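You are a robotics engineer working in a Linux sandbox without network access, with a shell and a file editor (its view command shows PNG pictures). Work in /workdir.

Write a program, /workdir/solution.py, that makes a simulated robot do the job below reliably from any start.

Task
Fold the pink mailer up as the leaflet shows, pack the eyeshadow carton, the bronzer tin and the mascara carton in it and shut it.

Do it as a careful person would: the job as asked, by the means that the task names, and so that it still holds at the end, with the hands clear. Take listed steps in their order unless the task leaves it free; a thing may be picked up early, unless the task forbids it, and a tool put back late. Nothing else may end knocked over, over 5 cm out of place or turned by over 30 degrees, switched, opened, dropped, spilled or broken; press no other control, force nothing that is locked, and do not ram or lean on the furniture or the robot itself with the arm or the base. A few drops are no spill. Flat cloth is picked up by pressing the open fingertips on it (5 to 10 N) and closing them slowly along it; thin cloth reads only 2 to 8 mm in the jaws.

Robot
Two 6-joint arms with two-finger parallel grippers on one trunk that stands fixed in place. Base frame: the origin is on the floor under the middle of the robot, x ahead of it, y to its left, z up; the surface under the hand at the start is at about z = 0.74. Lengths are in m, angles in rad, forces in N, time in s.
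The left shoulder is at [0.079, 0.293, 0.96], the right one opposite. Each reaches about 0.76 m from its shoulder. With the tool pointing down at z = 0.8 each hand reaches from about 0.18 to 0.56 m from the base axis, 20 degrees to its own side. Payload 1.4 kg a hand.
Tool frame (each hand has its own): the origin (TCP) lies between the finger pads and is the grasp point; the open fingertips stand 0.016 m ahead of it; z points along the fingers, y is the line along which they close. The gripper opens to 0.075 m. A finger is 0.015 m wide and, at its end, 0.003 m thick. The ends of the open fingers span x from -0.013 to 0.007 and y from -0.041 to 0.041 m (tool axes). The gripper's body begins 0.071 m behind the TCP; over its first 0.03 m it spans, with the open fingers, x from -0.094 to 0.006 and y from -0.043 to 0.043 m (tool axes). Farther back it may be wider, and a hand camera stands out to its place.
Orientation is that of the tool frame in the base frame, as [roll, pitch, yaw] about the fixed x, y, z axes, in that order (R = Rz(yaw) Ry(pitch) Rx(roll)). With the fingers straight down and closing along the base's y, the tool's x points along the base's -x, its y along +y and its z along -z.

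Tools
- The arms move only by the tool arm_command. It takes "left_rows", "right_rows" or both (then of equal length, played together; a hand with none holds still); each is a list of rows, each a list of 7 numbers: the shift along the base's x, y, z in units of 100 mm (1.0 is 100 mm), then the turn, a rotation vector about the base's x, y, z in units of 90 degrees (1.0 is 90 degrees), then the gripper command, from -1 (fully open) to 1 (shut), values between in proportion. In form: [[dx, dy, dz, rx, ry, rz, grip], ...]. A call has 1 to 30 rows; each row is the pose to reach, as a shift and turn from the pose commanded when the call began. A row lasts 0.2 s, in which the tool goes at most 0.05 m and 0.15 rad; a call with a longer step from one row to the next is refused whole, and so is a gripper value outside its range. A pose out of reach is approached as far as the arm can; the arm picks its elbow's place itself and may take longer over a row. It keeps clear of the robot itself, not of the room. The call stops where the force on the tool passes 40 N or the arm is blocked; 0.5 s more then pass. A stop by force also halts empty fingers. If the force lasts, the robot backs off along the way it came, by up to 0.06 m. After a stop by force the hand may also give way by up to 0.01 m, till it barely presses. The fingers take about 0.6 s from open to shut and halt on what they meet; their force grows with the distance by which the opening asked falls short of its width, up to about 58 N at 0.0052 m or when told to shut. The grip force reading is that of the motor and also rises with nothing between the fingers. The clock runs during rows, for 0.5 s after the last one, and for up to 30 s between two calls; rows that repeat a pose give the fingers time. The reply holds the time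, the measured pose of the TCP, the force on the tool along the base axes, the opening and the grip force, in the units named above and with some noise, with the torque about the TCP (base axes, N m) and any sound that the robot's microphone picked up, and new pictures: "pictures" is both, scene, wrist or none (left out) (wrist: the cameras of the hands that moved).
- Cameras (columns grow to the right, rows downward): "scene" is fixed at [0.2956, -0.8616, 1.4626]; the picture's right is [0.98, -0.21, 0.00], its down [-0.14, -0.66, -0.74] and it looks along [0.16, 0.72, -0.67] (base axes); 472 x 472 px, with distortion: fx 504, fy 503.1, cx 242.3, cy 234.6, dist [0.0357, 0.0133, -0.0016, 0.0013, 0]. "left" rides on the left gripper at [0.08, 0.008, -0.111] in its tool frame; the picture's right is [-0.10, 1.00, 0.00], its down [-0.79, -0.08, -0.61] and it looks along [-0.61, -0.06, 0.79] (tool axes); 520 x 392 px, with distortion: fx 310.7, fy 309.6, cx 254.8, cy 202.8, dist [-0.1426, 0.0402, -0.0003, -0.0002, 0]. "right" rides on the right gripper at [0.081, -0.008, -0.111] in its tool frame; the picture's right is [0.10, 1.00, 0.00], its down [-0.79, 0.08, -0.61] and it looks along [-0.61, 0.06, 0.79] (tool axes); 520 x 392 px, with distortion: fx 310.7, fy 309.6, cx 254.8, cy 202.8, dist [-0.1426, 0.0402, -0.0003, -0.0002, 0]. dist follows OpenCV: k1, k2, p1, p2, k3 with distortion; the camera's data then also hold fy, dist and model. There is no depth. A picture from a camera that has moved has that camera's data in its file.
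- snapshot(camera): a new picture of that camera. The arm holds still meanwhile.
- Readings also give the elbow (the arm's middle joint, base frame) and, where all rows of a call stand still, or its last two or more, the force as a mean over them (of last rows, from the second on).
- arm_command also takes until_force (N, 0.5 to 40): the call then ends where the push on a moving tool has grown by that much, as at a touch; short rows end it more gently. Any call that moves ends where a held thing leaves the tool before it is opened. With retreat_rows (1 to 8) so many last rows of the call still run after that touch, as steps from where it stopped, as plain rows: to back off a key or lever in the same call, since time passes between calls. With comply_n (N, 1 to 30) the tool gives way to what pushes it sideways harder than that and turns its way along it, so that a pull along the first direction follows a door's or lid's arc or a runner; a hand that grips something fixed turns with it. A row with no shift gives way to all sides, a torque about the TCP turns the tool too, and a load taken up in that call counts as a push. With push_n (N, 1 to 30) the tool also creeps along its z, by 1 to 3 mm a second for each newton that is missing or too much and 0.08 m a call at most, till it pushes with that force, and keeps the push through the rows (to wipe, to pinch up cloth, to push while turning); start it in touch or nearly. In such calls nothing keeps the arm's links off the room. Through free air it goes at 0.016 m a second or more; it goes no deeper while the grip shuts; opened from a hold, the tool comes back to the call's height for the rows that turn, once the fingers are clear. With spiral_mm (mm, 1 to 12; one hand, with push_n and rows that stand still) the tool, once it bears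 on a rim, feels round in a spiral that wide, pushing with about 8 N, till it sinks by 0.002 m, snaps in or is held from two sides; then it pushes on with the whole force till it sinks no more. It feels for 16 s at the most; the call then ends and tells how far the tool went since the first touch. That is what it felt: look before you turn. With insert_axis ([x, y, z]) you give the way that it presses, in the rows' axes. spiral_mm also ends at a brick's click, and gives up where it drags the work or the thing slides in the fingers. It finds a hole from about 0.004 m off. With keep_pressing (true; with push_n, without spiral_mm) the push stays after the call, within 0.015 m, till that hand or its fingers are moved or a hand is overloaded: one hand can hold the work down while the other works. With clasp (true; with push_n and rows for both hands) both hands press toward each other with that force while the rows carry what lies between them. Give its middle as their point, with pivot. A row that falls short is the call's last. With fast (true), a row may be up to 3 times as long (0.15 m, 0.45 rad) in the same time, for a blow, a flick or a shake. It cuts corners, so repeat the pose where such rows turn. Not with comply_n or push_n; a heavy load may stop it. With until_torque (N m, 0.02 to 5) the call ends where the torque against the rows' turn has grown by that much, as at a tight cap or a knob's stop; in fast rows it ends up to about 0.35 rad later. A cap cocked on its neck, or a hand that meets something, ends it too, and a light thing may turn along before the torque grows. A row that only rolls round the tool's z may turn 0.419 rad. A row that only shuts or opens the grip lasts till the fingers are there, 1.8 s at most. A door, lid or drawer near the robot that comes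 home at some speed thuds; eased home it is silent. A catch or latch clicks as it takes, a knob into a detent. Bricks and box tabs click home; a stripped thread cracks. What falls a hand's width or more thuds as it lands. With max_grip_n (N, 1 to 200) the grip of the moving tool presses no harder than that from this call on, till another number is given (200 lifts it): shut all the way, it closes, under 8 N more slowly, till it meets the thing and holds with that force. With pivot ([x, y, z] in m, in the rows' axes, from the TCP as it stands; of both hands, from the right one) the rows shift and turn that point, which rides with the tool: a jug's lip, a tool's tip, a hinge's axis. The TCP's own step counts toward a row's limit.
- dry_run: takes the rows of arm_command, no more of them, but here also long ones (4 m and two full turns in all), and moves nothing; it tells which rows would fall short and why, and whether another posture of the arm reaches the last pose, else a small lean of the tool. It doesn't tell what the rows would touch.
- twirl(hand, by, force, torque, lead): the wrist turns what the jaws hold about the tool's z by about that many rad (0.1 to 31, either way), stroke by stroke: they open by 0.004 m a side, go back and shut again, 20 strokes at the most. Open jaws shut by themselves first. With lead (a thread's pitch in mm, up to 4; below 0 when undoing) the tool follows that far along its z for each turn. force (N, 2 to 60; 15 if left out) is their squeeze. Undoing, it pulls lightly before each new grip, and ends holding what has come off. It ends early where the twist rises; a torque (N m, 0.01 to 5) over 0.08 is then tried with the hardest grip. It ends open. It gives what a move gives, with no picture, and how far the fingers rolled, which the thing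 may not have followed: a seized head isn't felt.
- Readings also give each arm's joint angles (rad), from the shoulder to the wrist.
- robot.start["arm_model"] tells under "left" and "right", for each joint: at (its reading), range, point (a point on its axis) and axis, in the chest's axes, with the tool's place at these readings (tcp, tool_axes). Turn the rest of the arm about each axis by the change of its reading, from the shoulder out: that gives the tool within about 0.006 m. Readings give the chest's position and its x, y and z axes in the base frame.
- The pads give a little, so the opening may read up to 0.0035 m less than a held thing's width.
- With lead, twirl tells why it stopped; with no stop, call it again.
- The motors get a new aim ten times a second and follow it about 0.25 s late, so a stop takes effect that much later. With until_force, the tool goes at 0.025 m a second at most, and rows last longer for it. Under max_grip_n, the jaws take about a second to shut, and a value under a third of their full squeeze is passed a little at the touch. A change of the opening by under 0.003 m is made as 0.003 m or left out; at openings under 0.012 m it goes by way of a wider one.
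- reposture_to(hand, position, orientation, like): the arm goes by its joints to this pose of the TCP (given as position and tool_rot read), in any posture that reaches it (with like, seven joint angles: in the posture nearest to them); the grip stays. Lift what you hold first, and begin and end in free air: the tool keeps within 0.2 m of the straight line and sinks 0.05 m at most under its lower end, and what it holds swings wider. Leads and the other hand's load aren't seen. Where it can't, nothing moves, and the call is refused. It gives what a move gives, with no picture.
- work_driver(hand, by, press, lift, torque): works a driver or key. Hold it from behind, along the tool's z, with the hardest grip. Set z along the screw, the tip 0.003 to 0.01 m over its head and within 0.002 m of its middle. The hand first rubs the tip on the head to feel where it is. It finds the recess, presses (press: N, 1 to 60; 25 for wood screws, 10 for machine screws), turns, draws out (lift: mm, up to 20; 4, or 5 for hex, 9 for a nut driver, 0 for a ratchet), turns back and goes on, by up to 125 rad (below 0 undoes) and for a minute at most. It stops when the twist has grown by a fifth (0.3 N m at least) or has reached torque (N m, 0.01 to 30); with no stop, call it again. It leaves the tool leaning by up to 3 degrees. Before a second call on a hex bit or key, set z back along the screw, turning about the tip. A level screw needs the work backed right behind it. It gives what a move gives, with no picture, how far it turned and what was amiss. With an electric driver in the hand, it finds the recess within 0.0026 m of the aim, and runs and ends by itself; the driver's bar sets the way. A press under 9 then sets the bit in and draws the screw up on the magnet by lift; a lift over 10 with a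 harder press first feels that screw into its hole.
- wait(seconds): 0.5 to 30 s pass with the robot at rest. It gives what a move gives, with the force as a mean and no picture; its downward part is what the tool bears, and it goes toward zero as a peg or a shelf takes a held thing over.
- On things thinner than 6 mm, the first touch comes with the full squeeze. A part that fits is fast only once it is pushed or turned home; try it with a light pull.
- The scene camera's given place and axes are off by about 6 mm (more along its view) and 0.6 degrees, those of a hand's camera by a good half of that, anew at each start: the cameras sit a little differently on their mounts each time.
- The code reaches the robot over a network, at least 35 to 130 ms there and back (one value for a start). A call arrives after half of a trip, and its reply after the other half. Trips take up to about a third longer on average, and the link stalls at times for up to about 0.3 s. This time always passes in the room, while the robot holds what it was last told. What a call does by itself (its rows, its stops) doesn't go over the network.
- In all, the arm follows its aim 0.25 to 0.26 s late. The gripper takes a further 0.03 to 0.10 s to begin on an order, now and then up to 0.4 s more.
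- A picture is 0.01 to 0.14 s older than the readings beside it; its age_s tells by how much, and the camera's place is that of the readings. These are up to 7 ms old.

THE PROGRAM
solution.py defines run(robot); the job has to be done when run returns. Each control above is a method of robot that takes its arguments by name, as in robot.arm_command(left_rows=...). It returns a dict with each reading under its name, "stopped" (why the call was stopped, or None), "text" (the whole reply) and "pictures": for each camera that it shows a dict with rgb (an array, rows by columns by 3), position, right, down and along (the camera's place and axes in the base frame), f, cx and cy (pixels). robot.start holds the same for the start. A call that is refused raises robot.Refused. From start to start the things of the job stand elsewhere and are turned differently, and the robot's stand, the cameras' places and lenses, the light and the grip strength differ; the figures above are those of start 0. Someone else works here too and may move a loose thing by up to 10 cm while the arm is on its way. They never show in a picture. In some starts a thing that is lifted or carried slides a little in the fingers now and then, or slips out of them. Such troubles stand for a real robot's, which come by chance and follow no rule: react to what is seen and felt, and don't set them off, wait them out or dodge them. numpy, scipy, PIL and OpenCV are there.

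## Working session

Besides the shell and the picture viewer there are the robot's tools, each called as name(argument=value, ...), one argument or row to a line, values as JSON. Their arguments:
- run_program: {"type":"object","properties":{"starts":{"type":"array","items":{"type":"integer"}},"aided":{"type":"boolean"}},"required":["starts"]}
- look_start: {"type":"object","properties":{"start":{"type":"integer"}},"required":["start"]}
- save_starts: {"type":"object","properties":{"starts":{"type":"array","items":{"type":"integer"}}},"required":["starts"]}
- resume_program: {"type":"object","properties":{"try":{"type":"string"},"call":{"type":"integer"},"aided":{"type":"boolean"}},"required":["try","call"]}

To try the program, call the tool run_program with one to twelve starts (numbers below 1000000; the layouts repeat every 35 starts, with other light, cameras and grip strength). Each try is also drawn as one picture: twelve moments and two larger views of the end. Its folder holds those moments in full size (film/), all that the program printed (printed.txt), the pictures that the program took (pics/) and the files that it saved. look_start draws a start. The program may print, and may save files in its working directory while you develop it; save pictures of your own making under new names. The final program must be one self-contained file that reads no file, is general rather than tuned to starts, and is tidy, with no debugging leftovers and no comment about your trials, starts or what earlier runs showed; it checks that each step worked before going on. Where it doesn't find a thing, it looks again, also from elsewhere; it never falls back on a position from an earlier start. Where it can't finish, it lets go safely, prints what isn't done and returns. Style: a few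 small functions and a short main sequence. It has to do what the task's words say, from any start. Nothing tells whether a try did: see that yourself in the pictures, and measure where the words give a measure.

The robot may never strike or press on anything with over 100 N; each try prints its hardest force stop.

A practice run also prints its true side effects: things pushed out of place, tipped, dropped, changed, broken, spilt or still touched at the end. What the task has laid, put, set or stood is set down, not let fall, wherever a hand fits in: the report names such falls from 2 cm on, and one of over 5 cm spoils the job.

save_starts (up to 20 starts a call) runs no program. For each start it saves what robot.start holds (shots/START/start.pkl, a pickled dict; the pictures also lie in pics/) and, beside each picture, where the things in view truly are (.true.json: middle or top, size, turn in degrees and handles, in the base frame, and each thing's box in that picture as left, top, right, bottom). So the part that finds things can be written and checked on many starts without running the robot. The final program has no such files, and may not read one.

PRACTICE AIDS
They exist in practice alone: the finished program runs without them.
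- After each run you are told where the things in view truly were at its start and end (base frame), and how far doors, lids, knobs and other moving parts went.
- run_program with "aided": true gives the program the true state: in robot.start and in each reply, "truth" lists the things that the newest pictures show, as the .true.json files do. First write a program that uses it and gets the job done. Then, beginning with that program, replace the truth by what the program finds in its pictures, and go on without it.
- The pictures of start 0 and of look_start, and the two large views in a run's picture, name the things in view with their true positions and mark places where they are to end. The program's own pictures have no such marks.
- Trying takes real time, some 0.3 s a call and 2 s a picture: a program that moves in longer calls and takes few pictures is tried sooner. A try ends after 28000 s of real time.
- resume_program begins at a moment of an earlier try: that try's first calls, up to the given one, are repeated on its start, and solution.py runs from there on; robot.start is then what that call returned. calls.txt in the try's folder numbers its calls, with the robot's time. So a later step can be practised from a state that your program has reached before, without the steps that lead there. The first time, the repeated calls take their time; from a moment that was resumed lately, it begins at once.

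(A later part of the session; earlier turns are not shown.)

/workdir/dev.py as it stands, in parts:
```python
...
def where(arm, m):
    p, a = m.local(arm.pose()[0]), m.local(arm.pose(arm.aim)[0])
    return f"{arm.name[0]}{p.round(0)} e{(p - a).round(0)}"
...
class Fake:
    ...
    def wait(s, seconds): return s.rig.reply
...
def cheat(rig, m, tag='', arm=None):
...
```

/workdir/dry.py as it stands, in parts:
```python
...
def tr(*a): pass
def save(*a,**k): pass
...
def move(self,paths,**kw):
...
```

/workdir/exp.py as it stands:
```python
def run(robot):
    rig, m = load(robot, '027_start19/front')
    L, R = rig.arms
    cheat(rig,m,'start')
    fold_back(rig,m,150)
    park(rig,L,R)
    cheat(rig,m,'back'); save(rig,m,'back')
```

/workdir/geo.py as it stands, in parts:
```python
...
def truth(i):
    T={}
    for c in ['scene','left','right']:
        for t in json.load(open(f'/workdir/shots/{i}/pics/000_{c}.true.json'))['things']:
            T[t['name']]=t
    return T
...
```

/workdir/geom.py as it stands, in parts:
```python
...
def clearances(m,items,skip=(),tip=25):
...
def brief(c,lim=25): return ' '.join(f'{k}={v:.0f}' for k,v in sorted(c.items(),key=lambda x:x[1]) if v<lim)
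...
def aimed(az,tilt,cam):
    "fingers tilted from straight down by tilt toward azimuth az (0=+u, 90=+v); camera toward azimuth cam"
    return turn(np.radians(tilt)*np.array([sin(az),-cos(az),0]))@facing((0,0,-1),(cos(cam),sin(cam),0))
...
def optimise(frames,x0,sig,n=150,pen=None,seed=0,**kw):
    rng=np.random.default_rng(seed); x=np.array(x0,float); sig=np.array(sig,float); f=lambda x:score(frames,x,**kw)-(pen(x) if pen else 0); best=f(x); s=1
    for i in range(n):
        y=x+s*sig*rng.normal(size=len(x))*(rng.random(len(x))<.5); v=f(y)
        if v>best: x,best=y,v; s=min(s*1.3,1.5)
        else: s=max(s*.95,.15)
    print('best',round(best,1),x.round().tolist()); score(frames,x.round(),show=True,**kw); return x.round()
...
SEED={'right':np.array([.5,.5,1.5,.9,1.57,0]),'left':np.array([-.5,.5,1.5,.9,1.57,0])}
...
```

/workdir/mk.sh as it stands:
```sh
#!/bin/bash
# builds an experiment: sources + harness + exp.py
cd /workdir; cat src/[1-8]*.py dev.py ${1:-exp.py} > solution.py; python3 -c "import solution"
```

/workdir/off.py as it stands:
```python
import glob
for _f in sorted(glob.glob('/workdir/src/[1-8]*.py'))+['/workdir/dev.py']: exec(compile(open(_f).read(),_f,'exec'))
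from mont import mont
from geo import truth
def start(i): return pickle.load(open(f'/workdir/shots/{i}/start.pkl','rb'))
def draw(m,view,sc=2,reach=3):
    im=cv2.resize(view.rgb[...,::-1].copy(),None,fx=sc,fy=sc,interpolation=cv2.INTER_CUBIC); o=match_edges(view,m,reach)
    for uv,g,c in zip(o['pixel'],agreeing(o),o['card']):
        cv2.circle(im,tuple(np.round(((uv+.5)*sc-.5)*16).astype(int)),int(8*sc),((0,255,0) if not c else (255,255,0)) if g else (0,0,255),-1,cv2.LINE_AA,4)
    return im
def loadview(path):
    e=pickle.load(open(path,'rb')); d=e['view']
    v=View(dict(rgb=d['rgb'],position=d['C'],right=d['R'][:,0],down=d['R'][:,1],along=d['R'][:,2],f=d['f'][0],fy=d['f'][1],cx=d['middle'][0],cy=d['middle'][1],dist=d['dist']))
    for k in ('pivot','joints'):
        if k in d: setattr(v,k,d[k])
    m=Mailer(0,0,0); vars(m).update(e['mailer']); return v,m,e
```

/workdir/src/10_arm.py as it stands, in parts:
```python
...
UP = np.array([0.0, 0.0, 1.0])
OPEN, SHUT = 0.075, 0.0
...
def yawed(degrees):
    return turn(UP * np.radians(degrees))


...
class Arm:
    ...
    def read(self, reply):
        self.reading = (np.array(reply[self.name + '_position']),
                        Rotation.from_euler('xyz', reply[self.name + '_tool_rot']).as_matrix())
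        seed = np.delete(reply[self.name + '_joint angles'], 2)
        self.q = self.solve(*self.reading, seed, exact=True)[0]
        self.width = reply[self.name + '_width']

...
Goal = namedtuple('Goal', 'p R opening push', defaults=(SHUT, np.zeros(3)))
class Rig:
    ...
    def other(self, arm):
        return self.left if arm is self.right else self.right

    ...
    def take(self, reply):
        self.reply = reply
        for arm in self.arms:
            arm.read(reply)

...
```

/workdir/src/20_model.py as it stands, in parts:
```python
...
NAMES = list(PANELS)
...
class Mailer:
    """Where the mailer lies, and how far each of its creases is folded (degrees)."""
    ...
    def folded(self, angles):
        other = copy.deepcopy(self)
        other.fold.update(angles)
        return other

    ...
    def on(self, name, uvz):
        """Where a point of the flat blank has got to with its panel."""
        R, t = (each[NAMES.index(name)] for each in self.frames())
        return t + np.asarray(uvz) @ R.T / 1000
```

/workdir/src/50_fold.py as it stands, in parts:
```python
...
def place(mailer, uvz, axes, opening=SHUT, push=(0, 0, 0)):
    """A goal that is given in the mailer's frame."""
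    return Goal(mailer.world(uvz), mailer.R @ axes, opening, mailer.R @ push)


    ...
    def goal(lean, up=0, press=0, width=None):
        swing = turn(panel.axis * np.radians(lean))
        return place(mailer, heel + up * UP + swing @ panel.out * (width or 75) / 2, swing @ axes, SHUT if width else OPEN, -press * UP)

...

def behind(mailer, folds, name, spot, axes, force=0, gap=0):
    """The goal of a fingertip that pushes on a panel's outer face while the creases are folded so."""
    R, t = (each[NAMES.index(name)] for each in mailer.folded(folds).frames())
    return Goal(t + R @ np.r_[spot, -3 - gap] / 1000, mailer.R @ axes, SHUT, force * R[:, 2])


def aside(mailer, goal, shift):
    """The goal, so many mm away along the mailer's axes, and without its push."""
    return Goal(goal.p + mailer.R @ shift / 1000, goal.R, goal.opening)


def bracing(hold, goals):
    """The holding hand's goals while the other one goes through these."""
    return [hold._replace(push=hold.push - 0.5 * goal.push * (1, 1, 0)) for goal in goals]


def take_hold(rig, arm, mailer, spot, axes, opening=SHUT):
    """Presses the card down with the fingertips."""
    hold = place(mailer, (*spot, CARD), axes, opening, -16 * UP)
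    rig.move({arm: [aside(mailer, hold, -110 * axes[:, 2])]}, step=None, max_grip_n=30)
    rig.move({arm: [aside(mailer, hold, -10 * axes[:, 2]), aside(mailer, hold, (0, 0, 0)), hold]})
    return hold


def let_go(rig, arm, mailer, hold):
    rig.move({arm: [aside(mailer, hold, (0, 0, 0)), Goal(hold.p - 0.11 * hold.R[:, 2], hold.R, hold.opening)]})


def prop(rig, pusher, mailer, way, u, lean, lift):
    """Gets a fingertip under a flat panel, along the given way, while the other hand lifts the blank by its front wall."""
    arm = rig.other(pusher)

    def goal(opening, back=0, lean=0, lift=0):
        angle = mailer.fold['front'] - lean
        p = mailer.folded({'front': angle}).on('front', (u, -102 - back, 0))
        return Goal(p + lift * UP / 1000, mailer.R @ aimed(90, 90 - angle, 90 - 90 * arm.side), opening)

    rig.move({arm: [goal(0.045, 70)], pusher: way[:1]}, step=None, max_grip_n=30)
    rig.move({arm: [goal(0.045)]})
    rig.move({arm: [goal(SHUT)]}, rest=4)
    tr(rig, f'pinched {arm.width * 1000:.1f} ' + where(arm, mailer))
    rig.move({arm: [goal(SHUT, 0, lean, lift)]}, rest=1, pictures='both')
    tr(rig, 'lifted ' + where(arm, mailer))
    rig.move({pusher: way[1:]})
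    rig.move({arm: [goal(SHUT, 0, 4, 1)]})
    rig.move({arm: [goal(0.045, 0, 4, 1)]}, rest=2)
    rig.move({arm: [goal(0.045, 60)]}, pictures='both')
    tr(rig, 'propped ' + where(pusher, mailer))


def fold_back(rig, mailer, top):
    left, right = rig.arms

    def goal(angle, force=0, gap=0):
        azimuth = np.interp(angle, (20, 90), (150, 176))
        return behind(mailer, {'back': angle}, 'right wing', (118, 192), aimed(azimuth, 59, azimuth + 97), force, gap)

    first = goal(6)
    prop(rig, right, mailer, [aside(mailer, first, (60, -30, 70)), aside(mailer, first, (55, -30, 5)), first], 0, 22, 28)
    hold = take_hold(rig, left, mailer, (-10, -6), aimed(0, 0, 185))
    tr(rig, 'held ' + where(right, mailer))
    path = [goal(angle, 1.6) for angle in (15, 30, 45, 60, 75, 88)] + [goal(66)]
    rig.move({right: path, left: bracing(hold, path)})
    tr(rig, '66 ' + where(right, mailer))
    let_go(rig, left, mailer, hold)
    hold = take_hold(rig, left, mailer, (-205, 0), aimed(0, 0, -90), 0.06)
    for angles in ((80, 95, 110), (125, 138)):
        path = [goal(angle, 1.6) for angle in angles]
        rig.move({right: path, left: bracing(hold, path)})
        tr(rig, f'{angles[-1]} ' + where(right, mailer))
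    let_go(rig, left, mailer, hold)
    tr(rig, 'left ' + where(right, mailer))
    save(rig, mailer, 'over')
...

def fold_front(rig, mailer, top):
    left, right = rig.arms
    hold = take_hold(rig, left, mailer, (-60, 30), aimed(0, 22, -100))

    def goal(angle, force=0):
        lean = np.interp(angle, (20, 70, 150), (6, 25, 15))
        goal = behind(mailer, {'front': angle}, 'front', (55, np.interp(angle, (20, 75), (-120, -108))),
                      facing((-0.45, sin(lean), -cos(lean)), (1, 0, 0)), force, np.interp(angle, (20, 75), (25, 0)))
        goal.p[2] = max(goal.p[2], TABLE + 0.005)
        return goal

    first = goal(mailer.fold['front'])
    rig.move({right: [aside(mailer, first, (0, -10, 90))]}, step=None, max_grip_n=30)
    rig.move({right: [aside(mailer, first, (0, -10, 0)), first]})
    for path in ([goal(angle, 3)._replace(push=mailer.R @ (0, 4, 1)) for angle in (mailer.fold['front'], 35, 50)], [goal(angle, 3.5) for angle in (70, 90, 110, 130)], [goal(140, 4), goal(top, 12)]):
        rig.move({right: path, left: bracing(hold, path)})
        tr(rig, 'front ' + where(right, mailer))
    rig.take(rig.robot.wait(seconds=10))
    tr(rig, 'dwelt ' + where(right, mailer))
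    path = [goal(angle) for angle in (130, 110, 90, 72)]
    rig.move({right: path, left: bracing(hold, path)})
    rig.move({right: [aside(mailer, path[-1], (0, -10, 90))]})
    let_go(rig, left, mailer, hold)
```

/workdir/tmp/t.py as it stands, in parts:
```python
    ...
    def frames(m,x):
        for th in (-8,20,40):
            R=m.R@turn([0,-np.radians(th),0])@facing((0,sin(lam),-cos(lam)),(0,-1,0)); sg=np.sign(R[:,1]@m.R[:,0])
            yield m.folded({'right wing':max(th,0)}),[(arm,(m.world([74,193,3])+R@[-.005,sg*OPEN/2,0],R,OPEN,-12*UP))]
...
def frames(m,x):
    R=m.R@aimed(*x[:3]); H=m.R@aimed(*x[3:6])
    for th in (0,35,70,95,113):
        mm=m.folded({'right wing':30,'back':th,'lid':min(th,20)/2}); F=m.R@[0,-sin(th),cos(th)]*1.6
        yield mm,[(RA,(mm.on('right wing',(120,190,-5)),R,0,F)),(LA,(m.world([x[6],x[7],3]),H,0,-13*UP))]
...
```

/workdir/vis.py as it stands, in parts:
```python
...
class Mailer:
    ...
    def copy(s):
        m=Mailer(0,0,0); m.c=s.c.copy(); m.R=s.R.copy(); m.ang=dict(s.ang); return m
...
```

```bash
cd /workdir && ls runs/033_start19/pics | tr '\n' ' '; cat mont.py | head -20
```

```text
090_scene.json 090_scene.png 094_left.json 094_left.png 094_scene.json 094_scene.png 098_left.json 098_left.png 098_scene.json 098_scene.png 118_scene.json 118_scene.png import sys, cv2, numpy as np
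def mont(paths, out, cols=3, scale=1.0, labels=None):
    ims=[cv2.imread(p) if isinstance(p,str) else p for p in paths]
    ims=[cv2.resize(i,None,fx=scale,fy=scale,interpolation=cv2.INTER_CUBIC if scale>1 else cv2.INTER_AREA) for i in ims]
    h=max(i.shape[0] for i in ims); w=max(i.shape[1] for i in ims)
    rows=(len(ims)+cols-1)//cols
    M=np.zeros((rows*h,cols*w,3),np.uint8)
    for k,i in enumerate(ims):
        r,c=divmod(k,cols)
        M[r*h:r*h+i.shape[0],c*w:c*w+i.shape[1]]=i
        lab = labels[k] if labels else (paths[k].split('/')[-1][:-4] if isinstance(paths[k],str) else str(k))
        cv2.putText(M,str(lab),(c*w+4,r*h+14),cv2.FONT_HERSHEY_SIMPLEX,0.45,(0,255,255),1,cv2.LINE_AA)
    cv2.imwrite(out,M)
if __name__=='__main__':
    mont(sys.argv[4:],sys.argv[1],int(sys.argv[2]),float(sys.argv[3]))
```

```bash
cd /workdir && python3 mont.py tmp/m.png 2 1 runs/033_start19/pics/094_scene.png runs/033_start19/pics/098_scene.png
```

```text
(no output)
```

View /workdir/tmp/m.png

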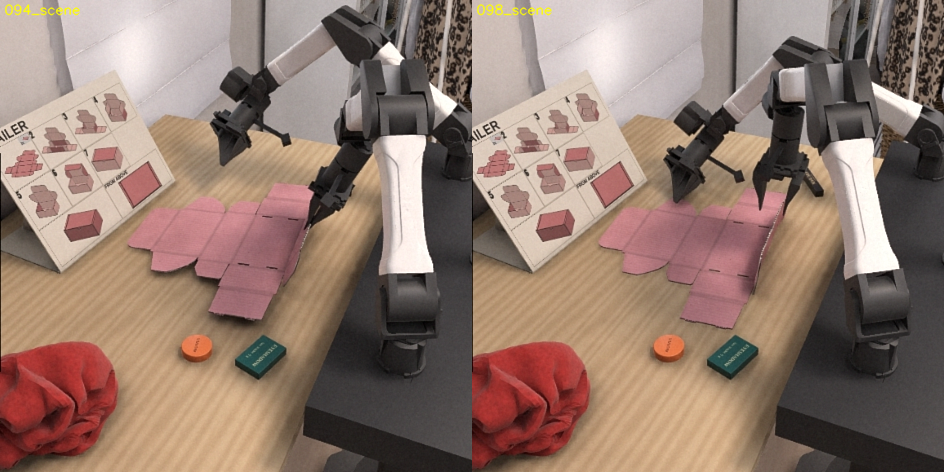

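```bash
cd /workdir && python3 - <<'E'
s=open('src/50_fold.py').read()
s=s.replace('''    first = goal(6)
    prop(rig, right, mailer, [aside(mailer, first, (60, -30, 70)), aside(mailer, first, (55, -30, 5)), first], 0, 22, 28)''','''    first = goal(4)
    prop(rig, right, mailer, [aside(mailer, first, (60, -30, 60)), aside(mailer, first, (55, -30, 0)), aside(mailer, first, (0, -5, 0))], 0, 3, 95)''')
s=s.replace("""    tr(rig, 'lifted ' + where(arm, mailer))
""","""    tr(rig, 'lifted ' + where(arm, mailer) + str(rig.robot.truth.get('right lid wing', {}).get('centre')))
""")
s=s.replace("""    tr(rig, 'held ' + where(right, mailer))
    path""","""    path""")
s=s.replace("""    tr(rig, '66 ' + where(right, mailer))
""","""    cheat(rig, copy.deepcopy(mailer), '66 ' + where(right, mailer))
    assert isinstance(rig.robot, Fake) or rig.robot.truth['back wall']['now'] > 30
""")
open('src/50_fold.py','w').write(s)
E
./mk.sh && python3 dry.py | uniq -c | tail -3
```

```text
      1 fold_back:120 r:RW=-1
      1 fold_back:121 r:RW=-1
      1 dry ok
```

resume_program(
  try="027_start19",
  call=65,
  aided=true,
)

```text
start 19: the program crashed; ended at 210 s after 13 calls; force stops 0; side effects: gift is still touched; picture: runs/034_start19/film.png
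truly, at the start (base frame, m): pink mailer middle [0.379, -0.035, 0.741], turned -87.0 degrees; eyeshadow carton middle [0.289, 0.272, 0.748], turned 73.0 degrees; pink mailer inside top [0.383, -0.035, 0.743], turned -87.0 degrees; bronzer tin middle [0.4, 0.297, 0.748], turned -75.0 degrees; mascara carton middle [0.331, -0.357, 0.749], turned -54.0 degrees; pink mailer right front ear middle [0.295, -0.16, 0.741], turned to -0.0 degrees (shut 90.0, open 0.0); pink mailer left front ear middle [0.283, 0.08, 0.741], turned to -0.0 degrees (shut 90.0, open 0.0); pink mailer left wall top middle [0.37, 0.137, 0.741], turned to 0.0 degrees (shut 90.0, open 0.0); pink mailer left outer wall middle [0.372, 0.099, 0.741], turned to -0.0 degrees (shut 90.0, open 0.0); pink mailer left inner wall middle [0.368, 0.176, 0.741], turned to 0.0 degrees (shut 90.0, open 0.0); pink mailer right outer wall middle [0.386, -0.169, 0.741], turned to -0.0 degrees (shut 90.0, open 0.0); pink mailer front wall middle [0.288, -0.04, 0.741], turned to 0.0 degrees (shut 90.0, open 0.0); pink mailer right wall top middle [0.388, -0.208, 0.741], turned to 0.0 degrees (shut 90.0, open 0.0); pink mailer right inner wall middle [0.39, -0.246, 0.741], turned to 0.0 degrees (shut 90.0, open 0.0); pink mailer left back ear middle [0.464, 0.089, 0.741], turned to 0.0 degrees (shut 90.0, open 0.0); pink mailer right back ear middle [0.476, -0.15, 0.741], turned to 0.0 degrees (shut 90.0, open 0.0)
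truly, at the end (base frame, m): pink mailer middle [0.392, -0.029, 0.741], turned -82.0 degrees; eyeshadow carton middle [0.289, 0.272, 0.748], turned 73.0 degrees; pink mailer inside top [0.396, -0.029, 0.743], turned -82.0 degrees; bronzer tin middle [0.4, 0.297, 0.748], turned -75.0 degrees; pink mailer front wall middle [0.333, -0.037, 0.777], turned to 85.2 degrees (shut 90.0, open 0.0); pink mailer back wall middle [0.483, -0.017, 0.742], turned to 0.3 degrees (shut 90.0, open 0.0); pink mailer left outer wall middle [0.373, 0.104, 0.742], turned to 0.6 degrees (shut 90.0, open 0.0); pink mailer left front ear middle [0.313, 0.081, 0.775], turned to -8.7 degrees (shut 90.0, open 0.0); pink mailer right back ear middle [0.498, -0.136, 0.742], turned to 0.0 degrees (shut 90.0, open 0.0); pink mailer right front ear middle [0.346, -0.156, 0.775], turned to -8.7 degrees (shut 90.0, open 0.0); pink mailer right outer wall middle [0.41, -0.162, 0.742], turned to 0.3 degrees (shut 90.0, open 0.0); pink mailer right lid wing middle [0.587, -0.115, 0.75], turned to 17.5 degrees (shut 90.0, open 0.0); pink mailer left back ear middle [0.465, 0.102, 0.742], turned to 0.0 degrees (shut 90.0, open 0.0); pink mailer left wall top middle [0.368, 0.142, 0.742], turned to -0.1 degrees (shut 90.0, open 0.0); pink mailer right wall top middle [0.415, -0.2, 0.742], turned to -0.3 degrees (shut 90.0, open 0.0); pink mailer right inner wall middle [0.421, -0.238, 0.742], turned to -0.3 degrees (shut 90.0, open 0.0)
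truly, parts that move: pink mailer right front ear turns from 90 (shut) to 0 (open) degrees: -0 at the start, -8.8 to -0 on the way, -8.7 at the end; pink mailer left front ear turns from 90 (shut) to 0 (open) degrees: -0 at the start, -8.8 to -0 on the way, -8.7 at the end; pink mailer left wall top turns from 90 (shut) to 0 (open) degrees: 0 at the start, -0.1 to 0 on the way, -0.1 at the end; pink mailer left outer wall turns from 90 (shut) to 0 (open) degrees: -0 at the start, -0 to 1.8 on the way, 0.6 at the end; pink mailer left inner wall turns from 90 (shut) to 0 (open) degrees: 0 at the start, 0 to 0 on the way, -0 at the end; pink mailer right outer wall turns from 90 (shut) to 0 (open) degrees: -0 at the start, -7.4 to 0.3 on the way, 0.3 at the end; pink mailer front wall turns from 90 (shut) to 0 (open) degrees: 0 at the start, 0 to 86.4 on the way, 85.2 at the end; pink mailer right wall top turns from 90 (shut) to 0 (open) degrees: 0 at the start, -0.6 to 0 on the way, -0.3 at the end
== start 0.395,-0.035,0.741 y-84.0 t0 FW=86 LFE=-9 RFE=-9
pinched 2.7 l[ -3. -62.  44.] e[-3. -2. -3.] 0.393,-0.036,0.742 y-84.0 t0 FW=86 LFE=-9 RFE=-9
lifted l[ -2. -65. 137.] e[-2. -2. -4.][0.577, -0.132, 0.773] 0.391,-0.037,0.820 y-84.0 t15 FW=69 LFE=-9 RFE=-9
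propped r[121. 187.   6.] e[ 3. -0. -2.] 0.391,-0.030,0.747 y-83.0 t3 BW=1 FW=85 LFE=-9 LOW=2? RFE=-9 RLW=3
== 66 r[117. 114. 123.] e[-1.  0. -1.] 0.392,-0.029,0.741 y-82.0 t0 FW=85 LFE=-9 lid=1? RFE=-9 RLW=18
Traceback (most recent call last):
  File "solution.py", line 895, in run
    fold_back(rig,m,150)
    ~~~~~~~~~^^^^^^^^^^^
  File "solution.py", line 754, in fold_back
    assert isinstance(rig.robot, Fake) or rig.robot.truth['back wall']['now'] > 30
           ^^^^^^^^^^^^^^^^^^^^^^^^^^^^^^^^^^^^^^^^^^^^^^^^^^^^^^^^^^^^^^^^^^^^^^^
AssertionError
```

```bash
cd /workdir && cat > tmp/o1.py <<'E'
exec(open('/workdir/geom.py').read())
for th in (2,30,60,90,115,138):
  for az,t,dc in ((180,59,90),(170,59,90),(180,59,100),(170,59,105),(185,55,90)):
    out=[]
    for xc in (.35,.39):
        m=Mailer(xc,0,-90).folded({'back':th,'lid':min(th,14),'front':86})
        g=behind(m,{},'flap',(62,252),aimed(az,t,az+dc),1.4)
        out.append(brief(clearances(m,[(RA,g,SEED['right'])],tip=34)[0],12))
    print(th,az,t,dc,' | '.join(out))
E
python3 tmp/o1.py
```

```text
2 180 59 90 r:lim=-123 | r:lim=-240
2 170 59 90  | r:lim=-113
2 180 59 100 r:lim=-116 | r:lim=-236
2 170 59 105  | r:lim=-106
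2 185 55 90 r:lim=-190 | r:lim=-307
30 180 59 90 r:flap=8 | r:lim=-124
30 170 59 90  | 
30 180 59 100 r:flap=9 | r:lim=-124
30 170 59 105  | 
30 185 55 90 r:lim=-82 r:flap=8 | r:lim=-196
60 180 59 90 r:flap=7 | r:flap=7
60 170 59 90 r:flap=8 | r:flap=8
60 180 59 100 r:flap=6 | r:flap=6
60 170 59 105 r:flap=7 | r:flap=7
60 185 55 90 r:flap=5 | r:flap=5
90 180 59 90 r:flap=8 | r:flap=8
90 170 59 90 r:flap=6 | r:flap=6
90 180 59 100 r:flap=8 | r:flap=8
90 170 59 105 r:flap=6 | r:flap=6
90 185 55 90 r:flap=8 | r:flap=8
115 180 59 90  | 
115 170 59 90  | 
115 180 59 100  | 
115 170 59 105 r:flap=11 | r:flap=11
115 185 55 90  | 
138 180 59 90 r:plat=-14 | 
138 170 59 90 r:plat=-15 | r:plat=3
138 180 59 100 r:plat=-15 | 
138 170 59 105 r:plat=-15 | r:plat=4
138 185 55 90 r:plat=-5 | 
```

```bash
cd /workdir && cat > tmp/o1.py <<'E'
exec(open('/workdir/geom.py').read())
for x,y,yaw in ((.35,0,-100),(.38,0,-100),(.35,0,-108),(.38,0,-108),(.38,.04,-108),(.38,-.04,-108),(.38,0,-115),(.40,0,-115)):
    out=[]
    for th,az,t,dc in ((2,178,59,92),(30,178,59,92),(90,180,59,90),(125,185,55,90),(138,190,50,90)):
        m=Mailer(x,y,yaw).folded({'back':th,'lid':min(th,14),'front':86})
        g=behind(m,{},'flap',(62,252),aimed(az,t,az+dc),1.4)
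        out.append(f'{th}: '+brief(clearances(m,[(RA,g,SEED['right'])],tip=34)[0],5))
    print(x,y,yaw,' | '.join(out))
E
python3 tmp/o1.py
```

```text
0.35 0 -100 2:  | 30:  | 90:  | 125: r:plat=1 | 138: r:plat=-15
0.38 0 -100 2: r:lim=-117 | 30:  | 90:  | 125:  | 138: 
0.35 0 -108 2:  | 30:  | 90:  | 125: r:plat=-3 | 138: r:plat=-15
0.38 0 -108 2:  | 30:  | 90:  | 125:  | 138: r:plat=-13
0.38 0.04 -108 2:  | 30:  | 90:  | 125:  | 138: r:plat=-13
0.38 -0.04 -108 2:  | 30:  | 90:  | 125:  | 138: r:plat=-13
0.38 0 -115 2:  | 30:  | 90:  | 125: r:plat=0 | 138: r:plat=-15
0.4 0 -115 2:  | 30:  | 90:  | 125:  | 138: r:plat=-8
```

```bash
cd /workdir && python3 - <<'E'
s=open('src/50_fold.py').read()
s=s.replace('''def behind(mailer, folds, name, spot, axes, force=0, gap=0):
    """The goal of a fingertip that pushes on a panel's outer face while the creases are folded so."""
    R, t = (each[NAMES.index(name)] for each in mailer.folded(folds).frames())
    return Goal(t + R @ np.r_[spot, -3 - gap] / 1000, mailer.R @ axes, SHUT, force * R[:, 2])''','''def behind(mailer, folds, name, spot, axes, force=0, gap=0, face=1):
    """The goal of a fingertip that pushes on a panel's outer face (-1: inner) while the creases are folded so."""
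    R, t = (each[NAMES.index(name)] for each in mailer.folded(folds).frames())
    return Goal(t + R @ np.r_[spot, -face * (3 + gap)] / 1000, mailer.R @ axes, SHUT, face * force * R[:, 2])''')
open('src/50_fold.py','w').write(s)
E
cat > tmp/o1.py <<'E'
exec(open('/workdir/geom.py').read())
def fr(m0,x):
    m0.R=yawed(-108)
    for lid in (-5,-30,-52):
        m=m0.folded({'back':150,'lid':lid,'front':86})
        f=np.interp(lid,(-52,-5),(1,0))
        g=behind(m,{},'flap',(62,250),aimed(x[0]+f*x[6],x[1],x[0]+f*x[6]+x[2]),1.4,face=-1,gap=3)
        h=behind(m,{},'back',(x[7],108),aimed(x[3],x[4],x[5]))._replace(push=-14*UP)
        yield m,[(RA,g),(LA,h)]
optimise(fr,[185,59,90,-80,22,185,0,-20],[10,5,10,15,6,15,10,10],n=120,xcs=(.365,.39),tip=34)
def fr(m0,x):
    m0.R=yawed(-108)
    for th in (130,):
        m=m0.folded({'back':th,'lid':14,'front':86})
        g=behind(m,{},'flap',(62,252),aimed(x[0],x[1],x[0]+x[2]),1.4)
        h=behind(m,{},'back',(-20,108),aimed(-80,22,185))
        yield m,[(RA,g),(LA,h)]
optimise(fr,[190,50,90],[10,5,10],n=60,xcs=(.365,.39),tip=34)
E
python3 tmp/o1.py
```

```text
best 4.0 [218.0, 60.0, 53.0, -47.0, 22.0, 212.0, 10.0, -63.0]
   0.365 r:RW=15
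   0.365 r:flap=20
   0.365 l:lid=14 r:flap=17
   0.39 r:RW=15
   0.39 r:flap=20
   0.39 l:lid=14 r:flap=17
best -202.7 [190.0, 50.0, 90.0]
   0.365 l:lim=-172 r:plat=-5
   0.39 l:lim=-203 r:plat=15
```

```bash
cd /workdir && cat > tmp/o1.py <<'E'
exec(open('/workdir/geom.py').read())
def fr(m0,x):
    m0.R=yawed(-108)
    for th in (130,):
        m=m0.folded({'back':th,'lid':14,'front':86})
        g=behind(m,{},'flap',(62,252),aimed(x[0],x[1],x[0]+x[2]),1.4)
        h=behind(m,{},'back',(-50,108),aimed(x[3],x[4],x[5]),gap=10)
        yield m,[(RA,g),(LA,h)]
optimise(fr,[200,50,70,-30,22,212],[10,5,10,10,4,10],n=120,xcs=(.365,.39),tip=34)
E
python3 tmp/o1.py
```

```text
best 16.5 [222.0, 37.0, 90.0, -23.0, 8.0, 244.0]
   0.365 
   0.39 
```

```bash
cd /workdir && python3 - <<'E'
s=open('src/50_fold.py').read()
a=s.index("def prop("); b=s.index("def fold_front(")
s=s[:a]+'''def prop(rig, pusher, mailer, target, way, u, lean, lift):
    """Gets a fingertip under a flat panel while the other hand lifts the blank by its front wall and moves it to target."""
    arm = rig.other(pusher)

    def goal(opening, back=0, lean=0, lift=(0, 0, 0)):
        angle = mailer.fold['front'] - lean
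        p = mailer.folded({'front': angle}).on('front', (u, -102 - back, 0))
        return Goal(p + mailer.R @ lift / 1000, mailer.R @ aimed(90, 90 - angle, 90 - 90 * arm.side), opening)

    rig.move({arm: [goal(0.045, 70)]}, step=None, max_grip_n=30)
    rig.move({arm: [goal(0.045)]})
    rig.move({arm: [goal(SHUT)]}, rest=4)
    tr(rig, f'pinched {arm.width * 1000:.1f} ' + where(arm, mailer))
    path = [goal(SHUT, 0, lean, np.multiply(lift, (0, 0, 0.3)))]
    mailer.centre, mailer.R = target.centre, target.R
    rig.move({arm: path + [goal(SHUT, 0, lean, lift)]})
    rig.move({pusher: way[:1]}, step=None, pictures='both')
    tr(rig, 'lifted ' + where(arm, mailer) + str(rig.robot.truth.get('tuck flap', {}).get('centre')))
    rig.move({pusher: way[1:]})
    rig.move({arm: [goal(SHUT, 0, 3, (0, 0, 1))]})
    rig.move({arm: [goal(0.045, 0, 3, (0, 0, 1))]}, rest=2)
    rig.move({arm: [goal(0.045, 60)]}, pictures='both')
    tr(rig, 'propped ' + where(pusher, mailer))


def fold_back(rig, mailer, top):
    left, right = rig.arms

    def goal(angle, force=0, blank=mailer):
        azimuth, tilt = np.interp(angle, (95, 130), (178, 220)), np.interp(angle, (95, 130), (59, 38))
        return behind(blank, {'back': angle, 'lid': 8 * force}, 'flap', (62, 254), aimed(azimuth, tilt, azimuth + 90), force)

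    def lifter(angle, force=0, gap=0):
        azimuth = np.interp(angle, (-52, -5), (226, 218))
        return behind(mailer, {'back': top, 'lid': angle}, 'flap', (60, 252), aimed(azimuth, 60, azimuth + 53), force, gap, -1)

    def presser(angle, force=0):
        axes = aimed(*(np.interp(angle, (130, 150), ends) for ends in ((-30, -47), (10, 22), (235, 212))))
        return behind(mailer, {'back': angle}, 'back', (-58, 108), axes)._replace(push=-force * UP)

    target = Mailer(0.375, 0, -108)
    first = goal(1.5, 0, target)
    prop(rig, right, mailer, target, [aside(target, first, shift) for shift in ((60, 0, 70), (50, 0, 0), (0, 0, 0))], 0, 0, (0, 16, 125))
    cheat(rig, mailer, 'propped')
    hold = take_hold(rig, left, mailer, (-10, -6), aimed(0, 0, 185))
    path = [goal(angle, 1.4) for angle in (10, 25, 40, 55, 70, 84)] + [goal(66)]
    rig.move({right: path, left: bracing(hold, path)})
    cheat(rig, copy.deepcopy(mailer), '66 ' + where(right, mailer))
    assert isinstance(rig.robot, Fake) or rig.robot.truth['back wall']['now'] > 30
    let_go(rig, left, mailer, hold)
    hold = take_hold(rig, left, mailer, (-205, 0), aimed(0, 0, -90), 0.06)
    path = [goal(angle, 1.1) for angle in (75, 90, 105, 120, 132)]
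    rig.move({right: path, left: bracing(hold, path)}, pictures='scene')
    tr(rig, '132 ' + where(right, mailer))
    let_go(rig, left, mailer, hold)
    rig.move({left: [aside(mailer, presser(122), (-130, 10, 100))]}, step=None)
    save(rig, mailer, 'over')
    rig.move({left: [aside(mailer, presser(122), (0, 10, 40)), presser(122), presser(140, 4), presser(top, 14)]}, pictures='scene')
    tr(rig, 'pressed ' + where(left, mailer))
    rig.move({right: [aside(mailer, goal(128), (50, 0, 10)), aside(mailer, lifter(-5, 0, 14), (50, 0, 10)), lifter(-5, 0, 14)]})
    rig.move({right: [lifter(angle, 1.4) for angle in (-12, -25, -40, -52)]}, pictures='scene')
    tr(rig, 'lid ' + where(left, mailer) + where(right, mailer))
    rig.take(rig.robot.wait(seconds=4))
    rig.move({right: [lifter(-25), lifter(-20, 0, 10), aside(mailer, lifter(-20, 0, 10), (100, 0, 40))]})
    path = [presser(angle) for angle in (135, 122, 112)]
    rig.move({left: path + [aside(mailer, path[-1], (0, 45, 0)), aside(mailer, path[-1], (-170, 45, 40))]})


'''+s[b:]
open('src/50_fold.py','w').write(s)
E
./mk.sh && python3 dry.py | uniq -c
```

```text
      1 prop:80 l:front=-0
      1 prop:88 l:front=1
      1 fold_back:115 hands=-34 l:linkcard=-18 r:flap=-1
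      1 let_go:66 r:flap=-0
      1 take_hold:60 r:flap=-0
      1 take_hold:61 r:flap=-0
      1 fold_back:121 r:flap=-1 l:LW=2
      1 fold_back:124 l:lim=-59Traceback (most recent call last):
  File "/workdir/dry.py", line 25, in <module>
    exec(open('/workdir/'+(sys.argv[1] if len(sys.argv)>1 else 'exp.py')).read()); run(None); print('dry ok')
                                                                                   ~~~^^^^^^
  File "<string>", line 5, in run
  File "/workdir/src/50_fold.py", line 124, in fold_back
    rig.move({left: [aside(mailer, presser(122), (-130, 10, 100))]}, step=None)
    ~~~~~~~~^^^^^^^^^^^^^^^^^^^^^^^^^^^^^^^^^^^^^^^^^^^^^^^^^^^^^^^^^^^^^^^^^^^
  File "/workdir/dry.py", line 23, in move
    return _move(self,paths,**kw)
  File "/workdir/src/10_arm.py", line 204, in move
    for knots in zip(*(arm.way_to(goal, count) for arm, goal in goals.items())):
                 ~~~^^^^^^^^^^^^^^^^^^^^^^^^^^^^^^^^^^^^^^^^^^^^^^^^^^^^^^^^^^^
  File "/workdir/src/10_arm.py", line 204, in <genexpr>
    for knots in zip(*(arm.way_to(goal, count) for arm, goal in goals.items())):
                       ~~~~~~~~~~^^^^^^^^^^^^^
  File "/workdir/dev.py", line 75, in way_checked
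    out = _way(self, goal, count); p, R = self.pose(self.aim); e = np.linalg.norm(p - goal.p); an = np.degrees(np.linalg.norm(turn_of(R @ goal.R.T)))
  File "/workdir/src/10_arm.py", line 166, in way_to
    raise Trouble(f"a pose is out of the {self.name} arm's reach")
Trouble: a pose is out of the left arm's reach
```

```bash
cd /workdir && python3 - <<'E'
s=open('src/50_fold.py').read()
s=s.replace("(-10, -6), aimed(0, 0, 185))","(-45, -8), aimed(5, 27, 215))")
s=s.replace("(10, 25, 40, 55, 70, 84)] + [goal(66)]","(10, 25, 40, 55, 68, 78)] + [goal(62)]")
s=s.replace("rig.move({left: [aside(mailer, presser(122), (-130, 10, 100))]}, step=None)","rig.move({left: [place(mailer, (-190, 60, 110), aimed(0, 15, 245))]}, step=None)")
s=s.replace("np.interp(angle, (130, 150), ends) for ends in ((-30, -47), (10, 22), (235, 212))","np.interp(angle, (130, 150), ends) for ends in ((-20, -47), (10, 22), (240, 212))")
open('src/50_fold.py','w').write(s)
E
./mk.sh && python3 dry.py 2>&1| uniq -c | cut -c1-150 | grep -v '^ *[0-9]* *\(File\|~\|\^\)'
```

```text
      1 prop:80 l:front=-0
      1 prop:88 l:front=1
      1 fold_back:115 l:linkcard=-14 r:flap=-1 l:lid=-1
      1 let_go:66 r:flap=-1
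      1 take_hold:60 r:flap=-1
      1 take_hold:61 r:flap=-1
      1 fold_back:121 r:flap=-1 l:LW=2
      1 fold_back:126 r:flap=-0
      1 fold_back:128 r:lid=-1
      1 fold_back:132 r:flap=-1
      1 fold_back:134 l:lim=-129 l:lid=-1 l:LW=-1
      1 Traceback (most recent call last):
      1     exec(open('/workdir/'+(sys.argv[1] if len(sys.argv)>1 else 'exp.py')).read()); run(None); print('dry ok')
      1     rig.move({left: path + [aside(mailer, path[-1], (0, 45, 0)), aside(mailer, path[-1], (-170, 45, 40))]})
      1     return _move(self,paths,**kw)
      1     for knots in zip(*(arm.way_to(goal, count) for arm, goal in goals.items())):
      1     for knots in zip(*(arm.way_to(goal, count) for arm, goal in goals.items())):
      1     out = _way(self, goal, count); p, R = self.pose(self.aim); e = np.linalg.norm(p - goal.p); an = np.degrees(np.linalg.norm(turn_of(R @ goal
      1     raise Trouble(f"a pose is out of the {self.name} arm's reach")
      1 Trouble: a pose is out of the left arm's reach
```

```bash
cd /workdir && python3 - <<'E'
s=open('src/50_fold.py').read()
a=s.index("    rig.move({right: [lifter(-25)"); b=s.index("def fold_front(")
s=s[:a]+'''    rig.move({right: [lifter(-25), lifter(-18, 0, 8), aside(mailer, lifter(-18, 0, 8), (50, 0, 0)),
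                      aside(mailer, goal(top, lid=-40), (50, 0, 0)), goal(top, lid=-40), goal(top - 4, lid=-15)]})
    rig.move({left: [presser(136), aside(mailer, presser(132), (-20, 15, 30)), place(mailer, (-200, 60, 110), aimed(0, 15, 245))]}, pictures='scene')
    tr(rig, 'left gone ' + where(right, mailer))
    path = [goal(angle, lid=lid) for angle, lid in ((130, -15), (110, -20), (90, -25), (80, -30))]
    rig.move({right: path + [aside(mailer, path[-1], (90, 0, 20))]})


'''+s[b:]
s=s.replace('''    def goal(angle, force=0, blank=mailer):
        azimuth, tilt = np.interp(angle, (95, 130), (178, 220)), np.interp(angle, (95, 130), (59, 38))
        return behind(blank, {'back': angle, 'lid': 8 * force}''','''    def goal(angle, force=0, blank=mailer, lid=0):
        azimuth, tilt = np.interp(angle + lid, (95, 130), (178, 220)), np.interp(angle + lid, (95, 130), (59, 38))
        return behind(blank, {'back': angle, 'lid': lid + 8 * force}''')
open('src/50_fold.py','w').write(s)
E
cat > tmp/o1.py <<'E'
exec(open('/workdir/geom.py').read())
def fr(m0,x):
    m0.R=yawed(-108)
    for th in (40,60,80):
        m=m0.folded({'back':th,'lid':12,'front':86})
        g=behind(m,{},'flap',(62,254),aimed(178,59,268),1.4)
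        h=place(m,(x[0],x[1],3),aimed(x[2],x[3],x[4]),0,-16*UP)
        yield m,[(RA,g),(LA,h)]
optimise(fr,[-45,-8,30,20,180],[10,6,20,6,15],n=120,xcs=(.365,.385),tip=34,pen=lambda x:max(0,-x[0]-70)+max(0,x[3]-25))
E
python3 tmp/o1.py
```

```text
best -3.1 [-1.0, -16.0, 49.0, 23.0, 268.0]
   0.365 r:flap=9 l:front=14
   0.365 r:flap=7 l:front=14
   0.365 r:flap=7 l:lid=13 l:linkcard=18
   0.385 r:flap=9 l:front=14
   0.385 r:flap=7 l:front=14
   0.385 r:flap=7 l:lid=13 l:linkcard=17
```

```bash
cd /workdir && sed -i 's/(-45, -8), aimed(5, 27, 215))/(-5, -16), aimed(49, 23, 266))/' src/50_fold.py && ./mk.sh && python3 dry.py 2>&1| uniq -c | cut -c1-150 | grep -v '^ *[0-9]* *\(File\|~\|\^\)'
```

```text
      1 prop:80 l:front=-0
      1 prop:88 l:front=1
      1 fold_back:115 r:flap=-1
      1 let_go:66 r:flap=-1
      1 take_hold:60 r:flap=-1
      1 take_hold:61 r:flap=-1
      1 fold_back:121 r:flap=-1 l:LW=2
      1 fold_back:126 r:flap=-0
      1 fold_back:128 r:lid=-1
      1 fold_back:132 r:flap=2
      1 fold_back:134 r:flap=-1
      1 fold_back:137 r:flap=-1
      1 dry ok
```

resume_program(
  try="027_start19",
  call=65,
  aided=true,
)

```text
start 19: the program ran to its end; ended at 266 s after 30 calls; force stops 0; side effects: none; picture: runs/035_start19/film.png
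truly, at the start (base frame, m): pink mailer middle [0.379, -0.035, 0.741], turned -87.0 degrees; eyeshadow carton middle [0.289, 0.272, 0.748], turned 73.0 degrees; pink mailer inside top [0.383, -0.035, 0.743], turned -87.0 degrees; bronzer tin middle [0.4, 0.297, 0.748], turned -75.0 degrees; mascara carton middle [0.331, -0.357, 0.749], turned -54.0 degrees; pink mailer right front ear middle [0.295, -0.16, 0.741], turned to -0.0 degrees (shut 90.0, open 0.0); pink mailer left front ear middle [0.283, 0.08, 0.741], turned to -0.0 degrees (shut 90.0, open 0.0); pink mailer left wall top middle [0.37, 0.137, 0.741], turned to 0.0 degrees (shut 90.0, open 0.0); pink mailer left outer wall middle [0.372, 0.099, 0.741], turned to -0.0 degrees (shut 90.0, open 0.0); pink mailer left inner wall middle [0.368, 0.176, 0.741], turned to 0.0 degrees (shut 90.0, open 0.0); pink mailer right outer wall middle [0.386, -0.169, 0.741], turned to -0.0 degrees (shut 90.0, open 0.0); pink mailer front wall middle [0.288, -0.04, 0.741], turned to 0.0 degrees (shut 90.0, open 0.0); pink mailer right wall top middle [0.388, -0.208, 0.741], turned to 0.0 degrees (shut 90.0, open 0.0); pink mailer right inner wall middle [0.39, -0.246, 0.741], turned to 0.0 degrees (shut 90.0, open 0.0); pink mailer left back ear middle [0.464, 0.089, 0.741], turned to 0.0 degrees (shut 90.0, open 0.0); pink mailer right back ear middle [0.476, -0.15, 0.741], turned to 0.0 degrees (shut 90.0, open 0.0)
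truly, at the end (base frame, m): pink mailer middle [0.267, 0.09, 0.741], turned -105.0 degrees; eyeshadow carton middle [0.241, 0.3, 0.748], turned 68.0 degrees; pink mailer inside top [0.271, 0.089, 0.743], turned -105.0 degrees; bronzer tin middle [0.407, 0.334, 0.748], turned -91.0 degrees; mascara carton middle [0.331, -0.357, 0.749], turned -54.0 degrees; pink mailer left lid wing middle [0.395, 0.172, 0.859], turned to 1.4 degrees (shut 90.0, open 0.0); pink mailer left back ear middle [0.366, 0.187, 0.773], turned to -1.3 degrees (shut 90.0, open 0.0); pink mailer left inner wall middle [0.323, 0.293, 0.742], turned to -0.0 degrees (shut 90.0, open 0.0); pink mailer left wall top middle [0.313, 0.257, 0.742], turned to 0.1 degrees (shut 90.0, open 0.0); pink mailer left front ear middle [0.238, 0.222, 0.775], turned to -8.3 degrees (shut 90.0, open 0.0); pink mailer left outer wall middle [0.303, 0.219, 0.741], turned to -0.0 degrees (shut 90.0, open 0.0); pink mailer tuck flap middle [0.394, 0.055, 0.94], turned to 0.7 degrees (shut 90.0, open 0.0); pink mailer lid middle [0.365, 0.063, 0.859], turned to 1.2 degrees (shut 90.0, open 0.0); pink mailer right lid wing middle [0.335, -0.047, 0.858], turned to -1.3 degrees (shut 90.0, open 0.0); pink mailer back wall middle [0.334, 0.071, 0.775], turned to 68.3 degrees (shut 90.0, open 0.0); pink mailer front wall middle [0.21, 0.106, 0.777], turned to 85.1 degrees (shut 90.0, open 0.0)
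truly, parts that move: pink mailer right front ear turns from 90 (shut) to 0 (open) degrees: -0 at the start, -8.8 to -0 on the way, -5.8 at the end; pink mailer left front ear turns from 90 (shut) to 0 (open) degrees: -0 at the start, -8.8 to -0 on the way, -8.3 at the end; pink mailer left wall top turns from 90 (shut) to 0 (open) degrees: 0 at the start, 0 to 1.8 on the way, 0.1 at the end; pink mailer left outer wall turns from 90 (shut) to 0 (open) degrees: -0 at the start, -0 to 2.5 on the way, -0 at the end; pink mailer left inner wall turns from 90 (shut) to 0 (open) degrees: 0 at the start, -0.1 to 0 on the way, -0 at the end; pink mailer right outer wall turns from 90 (shut) to 0 (open) degrees: -0 at the start, -0 to 0.2 on the way, 0.2 at the end; pink mailer front wall turns from 90 (shut) to 0 (open) degrees: 0 at the start, 0 to 86 on the way, 85.1 at the end; pink mailer right wall top turns from 90 (shut) to 0 (open) degrees: 0 at the start, 0 to 0 on the way, 0 at the end
== start 0.395,-0.035,0.741 y-84.0 t0 FW=86 LFE=-9 RFE=-9
pinched 2.7 l[ -3. -61.  44.] e[-3. -1. -3.] 0.394,-0.035,0.741 y-84.0 t0 FW=86 LFE=-9 RFE=-9
lifted l[ -3. -48. 169.] e[-3. -4. -3.][0.636, -0.079, 0.753] 0.396,-0.002,0.846 y-108.0 t21 FW=66 LFE=-9 RFE=-9
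propped r[ 65. 254.   3.] e[ 3.  0. -1.] 0.385,0.004,0.743 y-106.0 t1 BW=1 FW=84 LFE=-9 lid=1 RFE=-9
== propped 0.385,0.004,0.743 y-106.0 t1 BW=1 FW=84 LFE=-9 lid=1 RFE=-9
== 66 r[ 63. 153. 172.] e[ 1.  1. -3.] 0.388,0.006,0.741 y-104.0 t0 BW=61 FW=84 LFE=-9 lid=6 RFE=-9
132 r[ 61. -89. 137.] e[-1. -2.  1.] 0.355,0.025,0.742 y-109.0 t0 BW=49? FW=84 LBE=-1 LFE=-9 lid=8 RFE=-9
[ckpt over call 86 t=234]
pressed l[-65.  20.   1.] e[ -7.   7. -29.] 0.345,0.028,0.742 y-109.0 t0 BW=124 FW=84 LBE=-1 LFE=-9? lid=5 RFE=-9
lid l[-65.  20.   1.] e[ -7.   7. -29.]r[ 59. -22. 159.] e[-1.  3. -1.] 0.282,0.073,0.741 y-117.0 t0 BW=72 FW=86 LBE=-1 LFE=-9? lid=1 RFE=-2? RLW=2
left gone r[ 61. -83. 142.] e[-1. -0.  3.] 0.267,0.090,0.741 y-106.0 t0 BW=70 FW=86? LBE=-1 LFE=-9? LLW=1 lid=1 RFE=-6 RLW=-1 TF=1
== back 0.267,0.090,0.741 y-105.0 t0 BW=68 FW=85 LBE=-1 LFE=-8 LLW=1 lid=1 RFE=-6? RLW=-1 TF=1
[ckpt back call 95 t=266]
```

```bash
cd /workdir; ls runs/035_start19/pics/*png runs/035_start19/film | tr '\n' ' '; sed -n 66,100p runs/035_start19/calls.txt | cut -c1-130
```

```text
runs/035_start19/pics/090_scene.png runs/035_start19/pics/095_right.png runs/035_start19/pics/095_scene.png runs/035_start19/pics/099_left.png runs/035_start19/pics/099_scene.png runs/035_start19/pics/100_scene.png runs/035_start19/pics/105_scene.png runs/035_start19/pics/109_scene.png runs/035_start19/pics/112_scene.png runs/035_start19/pics/114_scene.png runs/035_start19/pics/117_scene.png runs/035_start19/pics/120_scene.png  runs/035_start19/film: 00_183s.png 01_186s.png 02_199s.png 03_205s.png 04_205s.png 05_217s.png 06_229s.png 07_238s.png 08_244s.png 09_259s.png 10_266s.png 11_266s.png 66 185.9 s snapshot
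67 188.7 s arm_command
68 190.1 s arm_command
69 193.2 s arm_command
70 195.4 s arm_command
71 198.6 s arm_command
72 200.6 s arm_command
73 202.6 s arm_command
74 204.1 s arm_command
75 205.3 s arm_command
76 205.4 s snapshot
77 208.6 s arm_command
78 211.8 s arm_command
79 217.0 s arm_command
80 217.1 s snapshot
81 220.0 s arm_command
82 221.6 s arm_command
83 224.8 s arm_command
84 228.8 s arm_command
85 231.9 s arm_command
86 233.8 s arm_command
87 238.5 s arm_command
88 242.2 s arm_command
89 244.4 s arm_command
90 249.0 s wait
91 254.2 s arm_command
92 258.6 s arm_command
93 263.4 s arm_command
94 266.2 s arm_command
95 266.2 s snapshot
```

View /workdir/runs/035_start19/film.png

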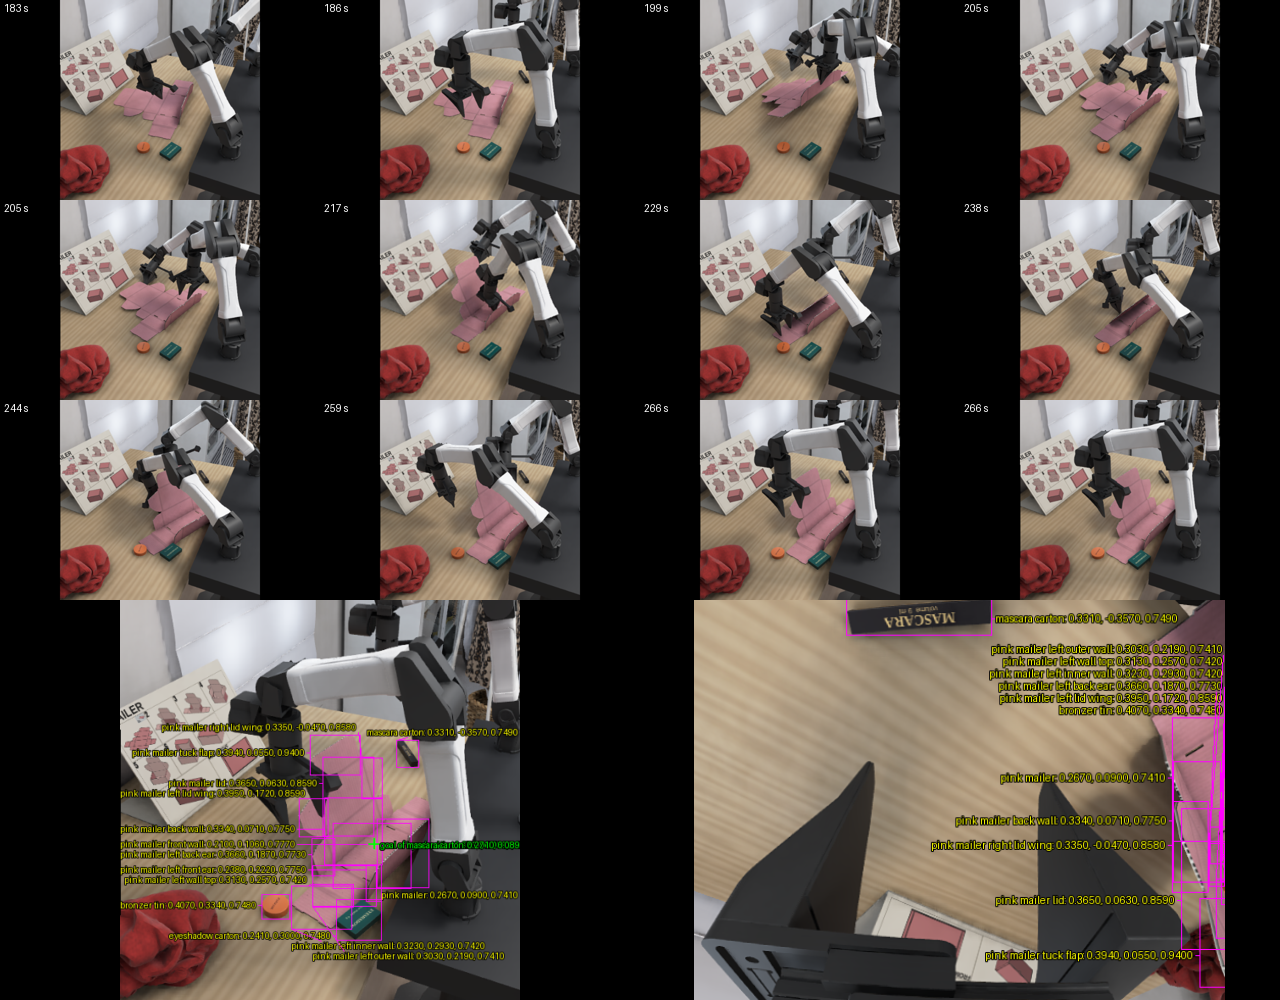

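```bash
cd /workdir && python3 - <<'E'
s=open('src/50_fold.py').read()
s=s.replace("(10, 25, 40, 55, 68, 78)] + [goal(62)]","(10, 25, 40, 55, 68, 80)] + [goal(60), goal(40)]")
s=s.replace("for angle in (75, 90, 105, 120, 132)]","for angle in (50, 70, 90, 105, 120, 134)]")
s=s.replace("""    cheat(rig, copy.deepcopy(mailer), '66 ' + where(right, mailer))
    assert isinstance(rig.robot, Fake) or rig.robot.truth['back wall']['now'] > 30
""","")
open('src/50_fold.py','w').write(s)
E
./mk.sh && python3 dry.py 2>&1| tail -1
```

```text
dry ok
```

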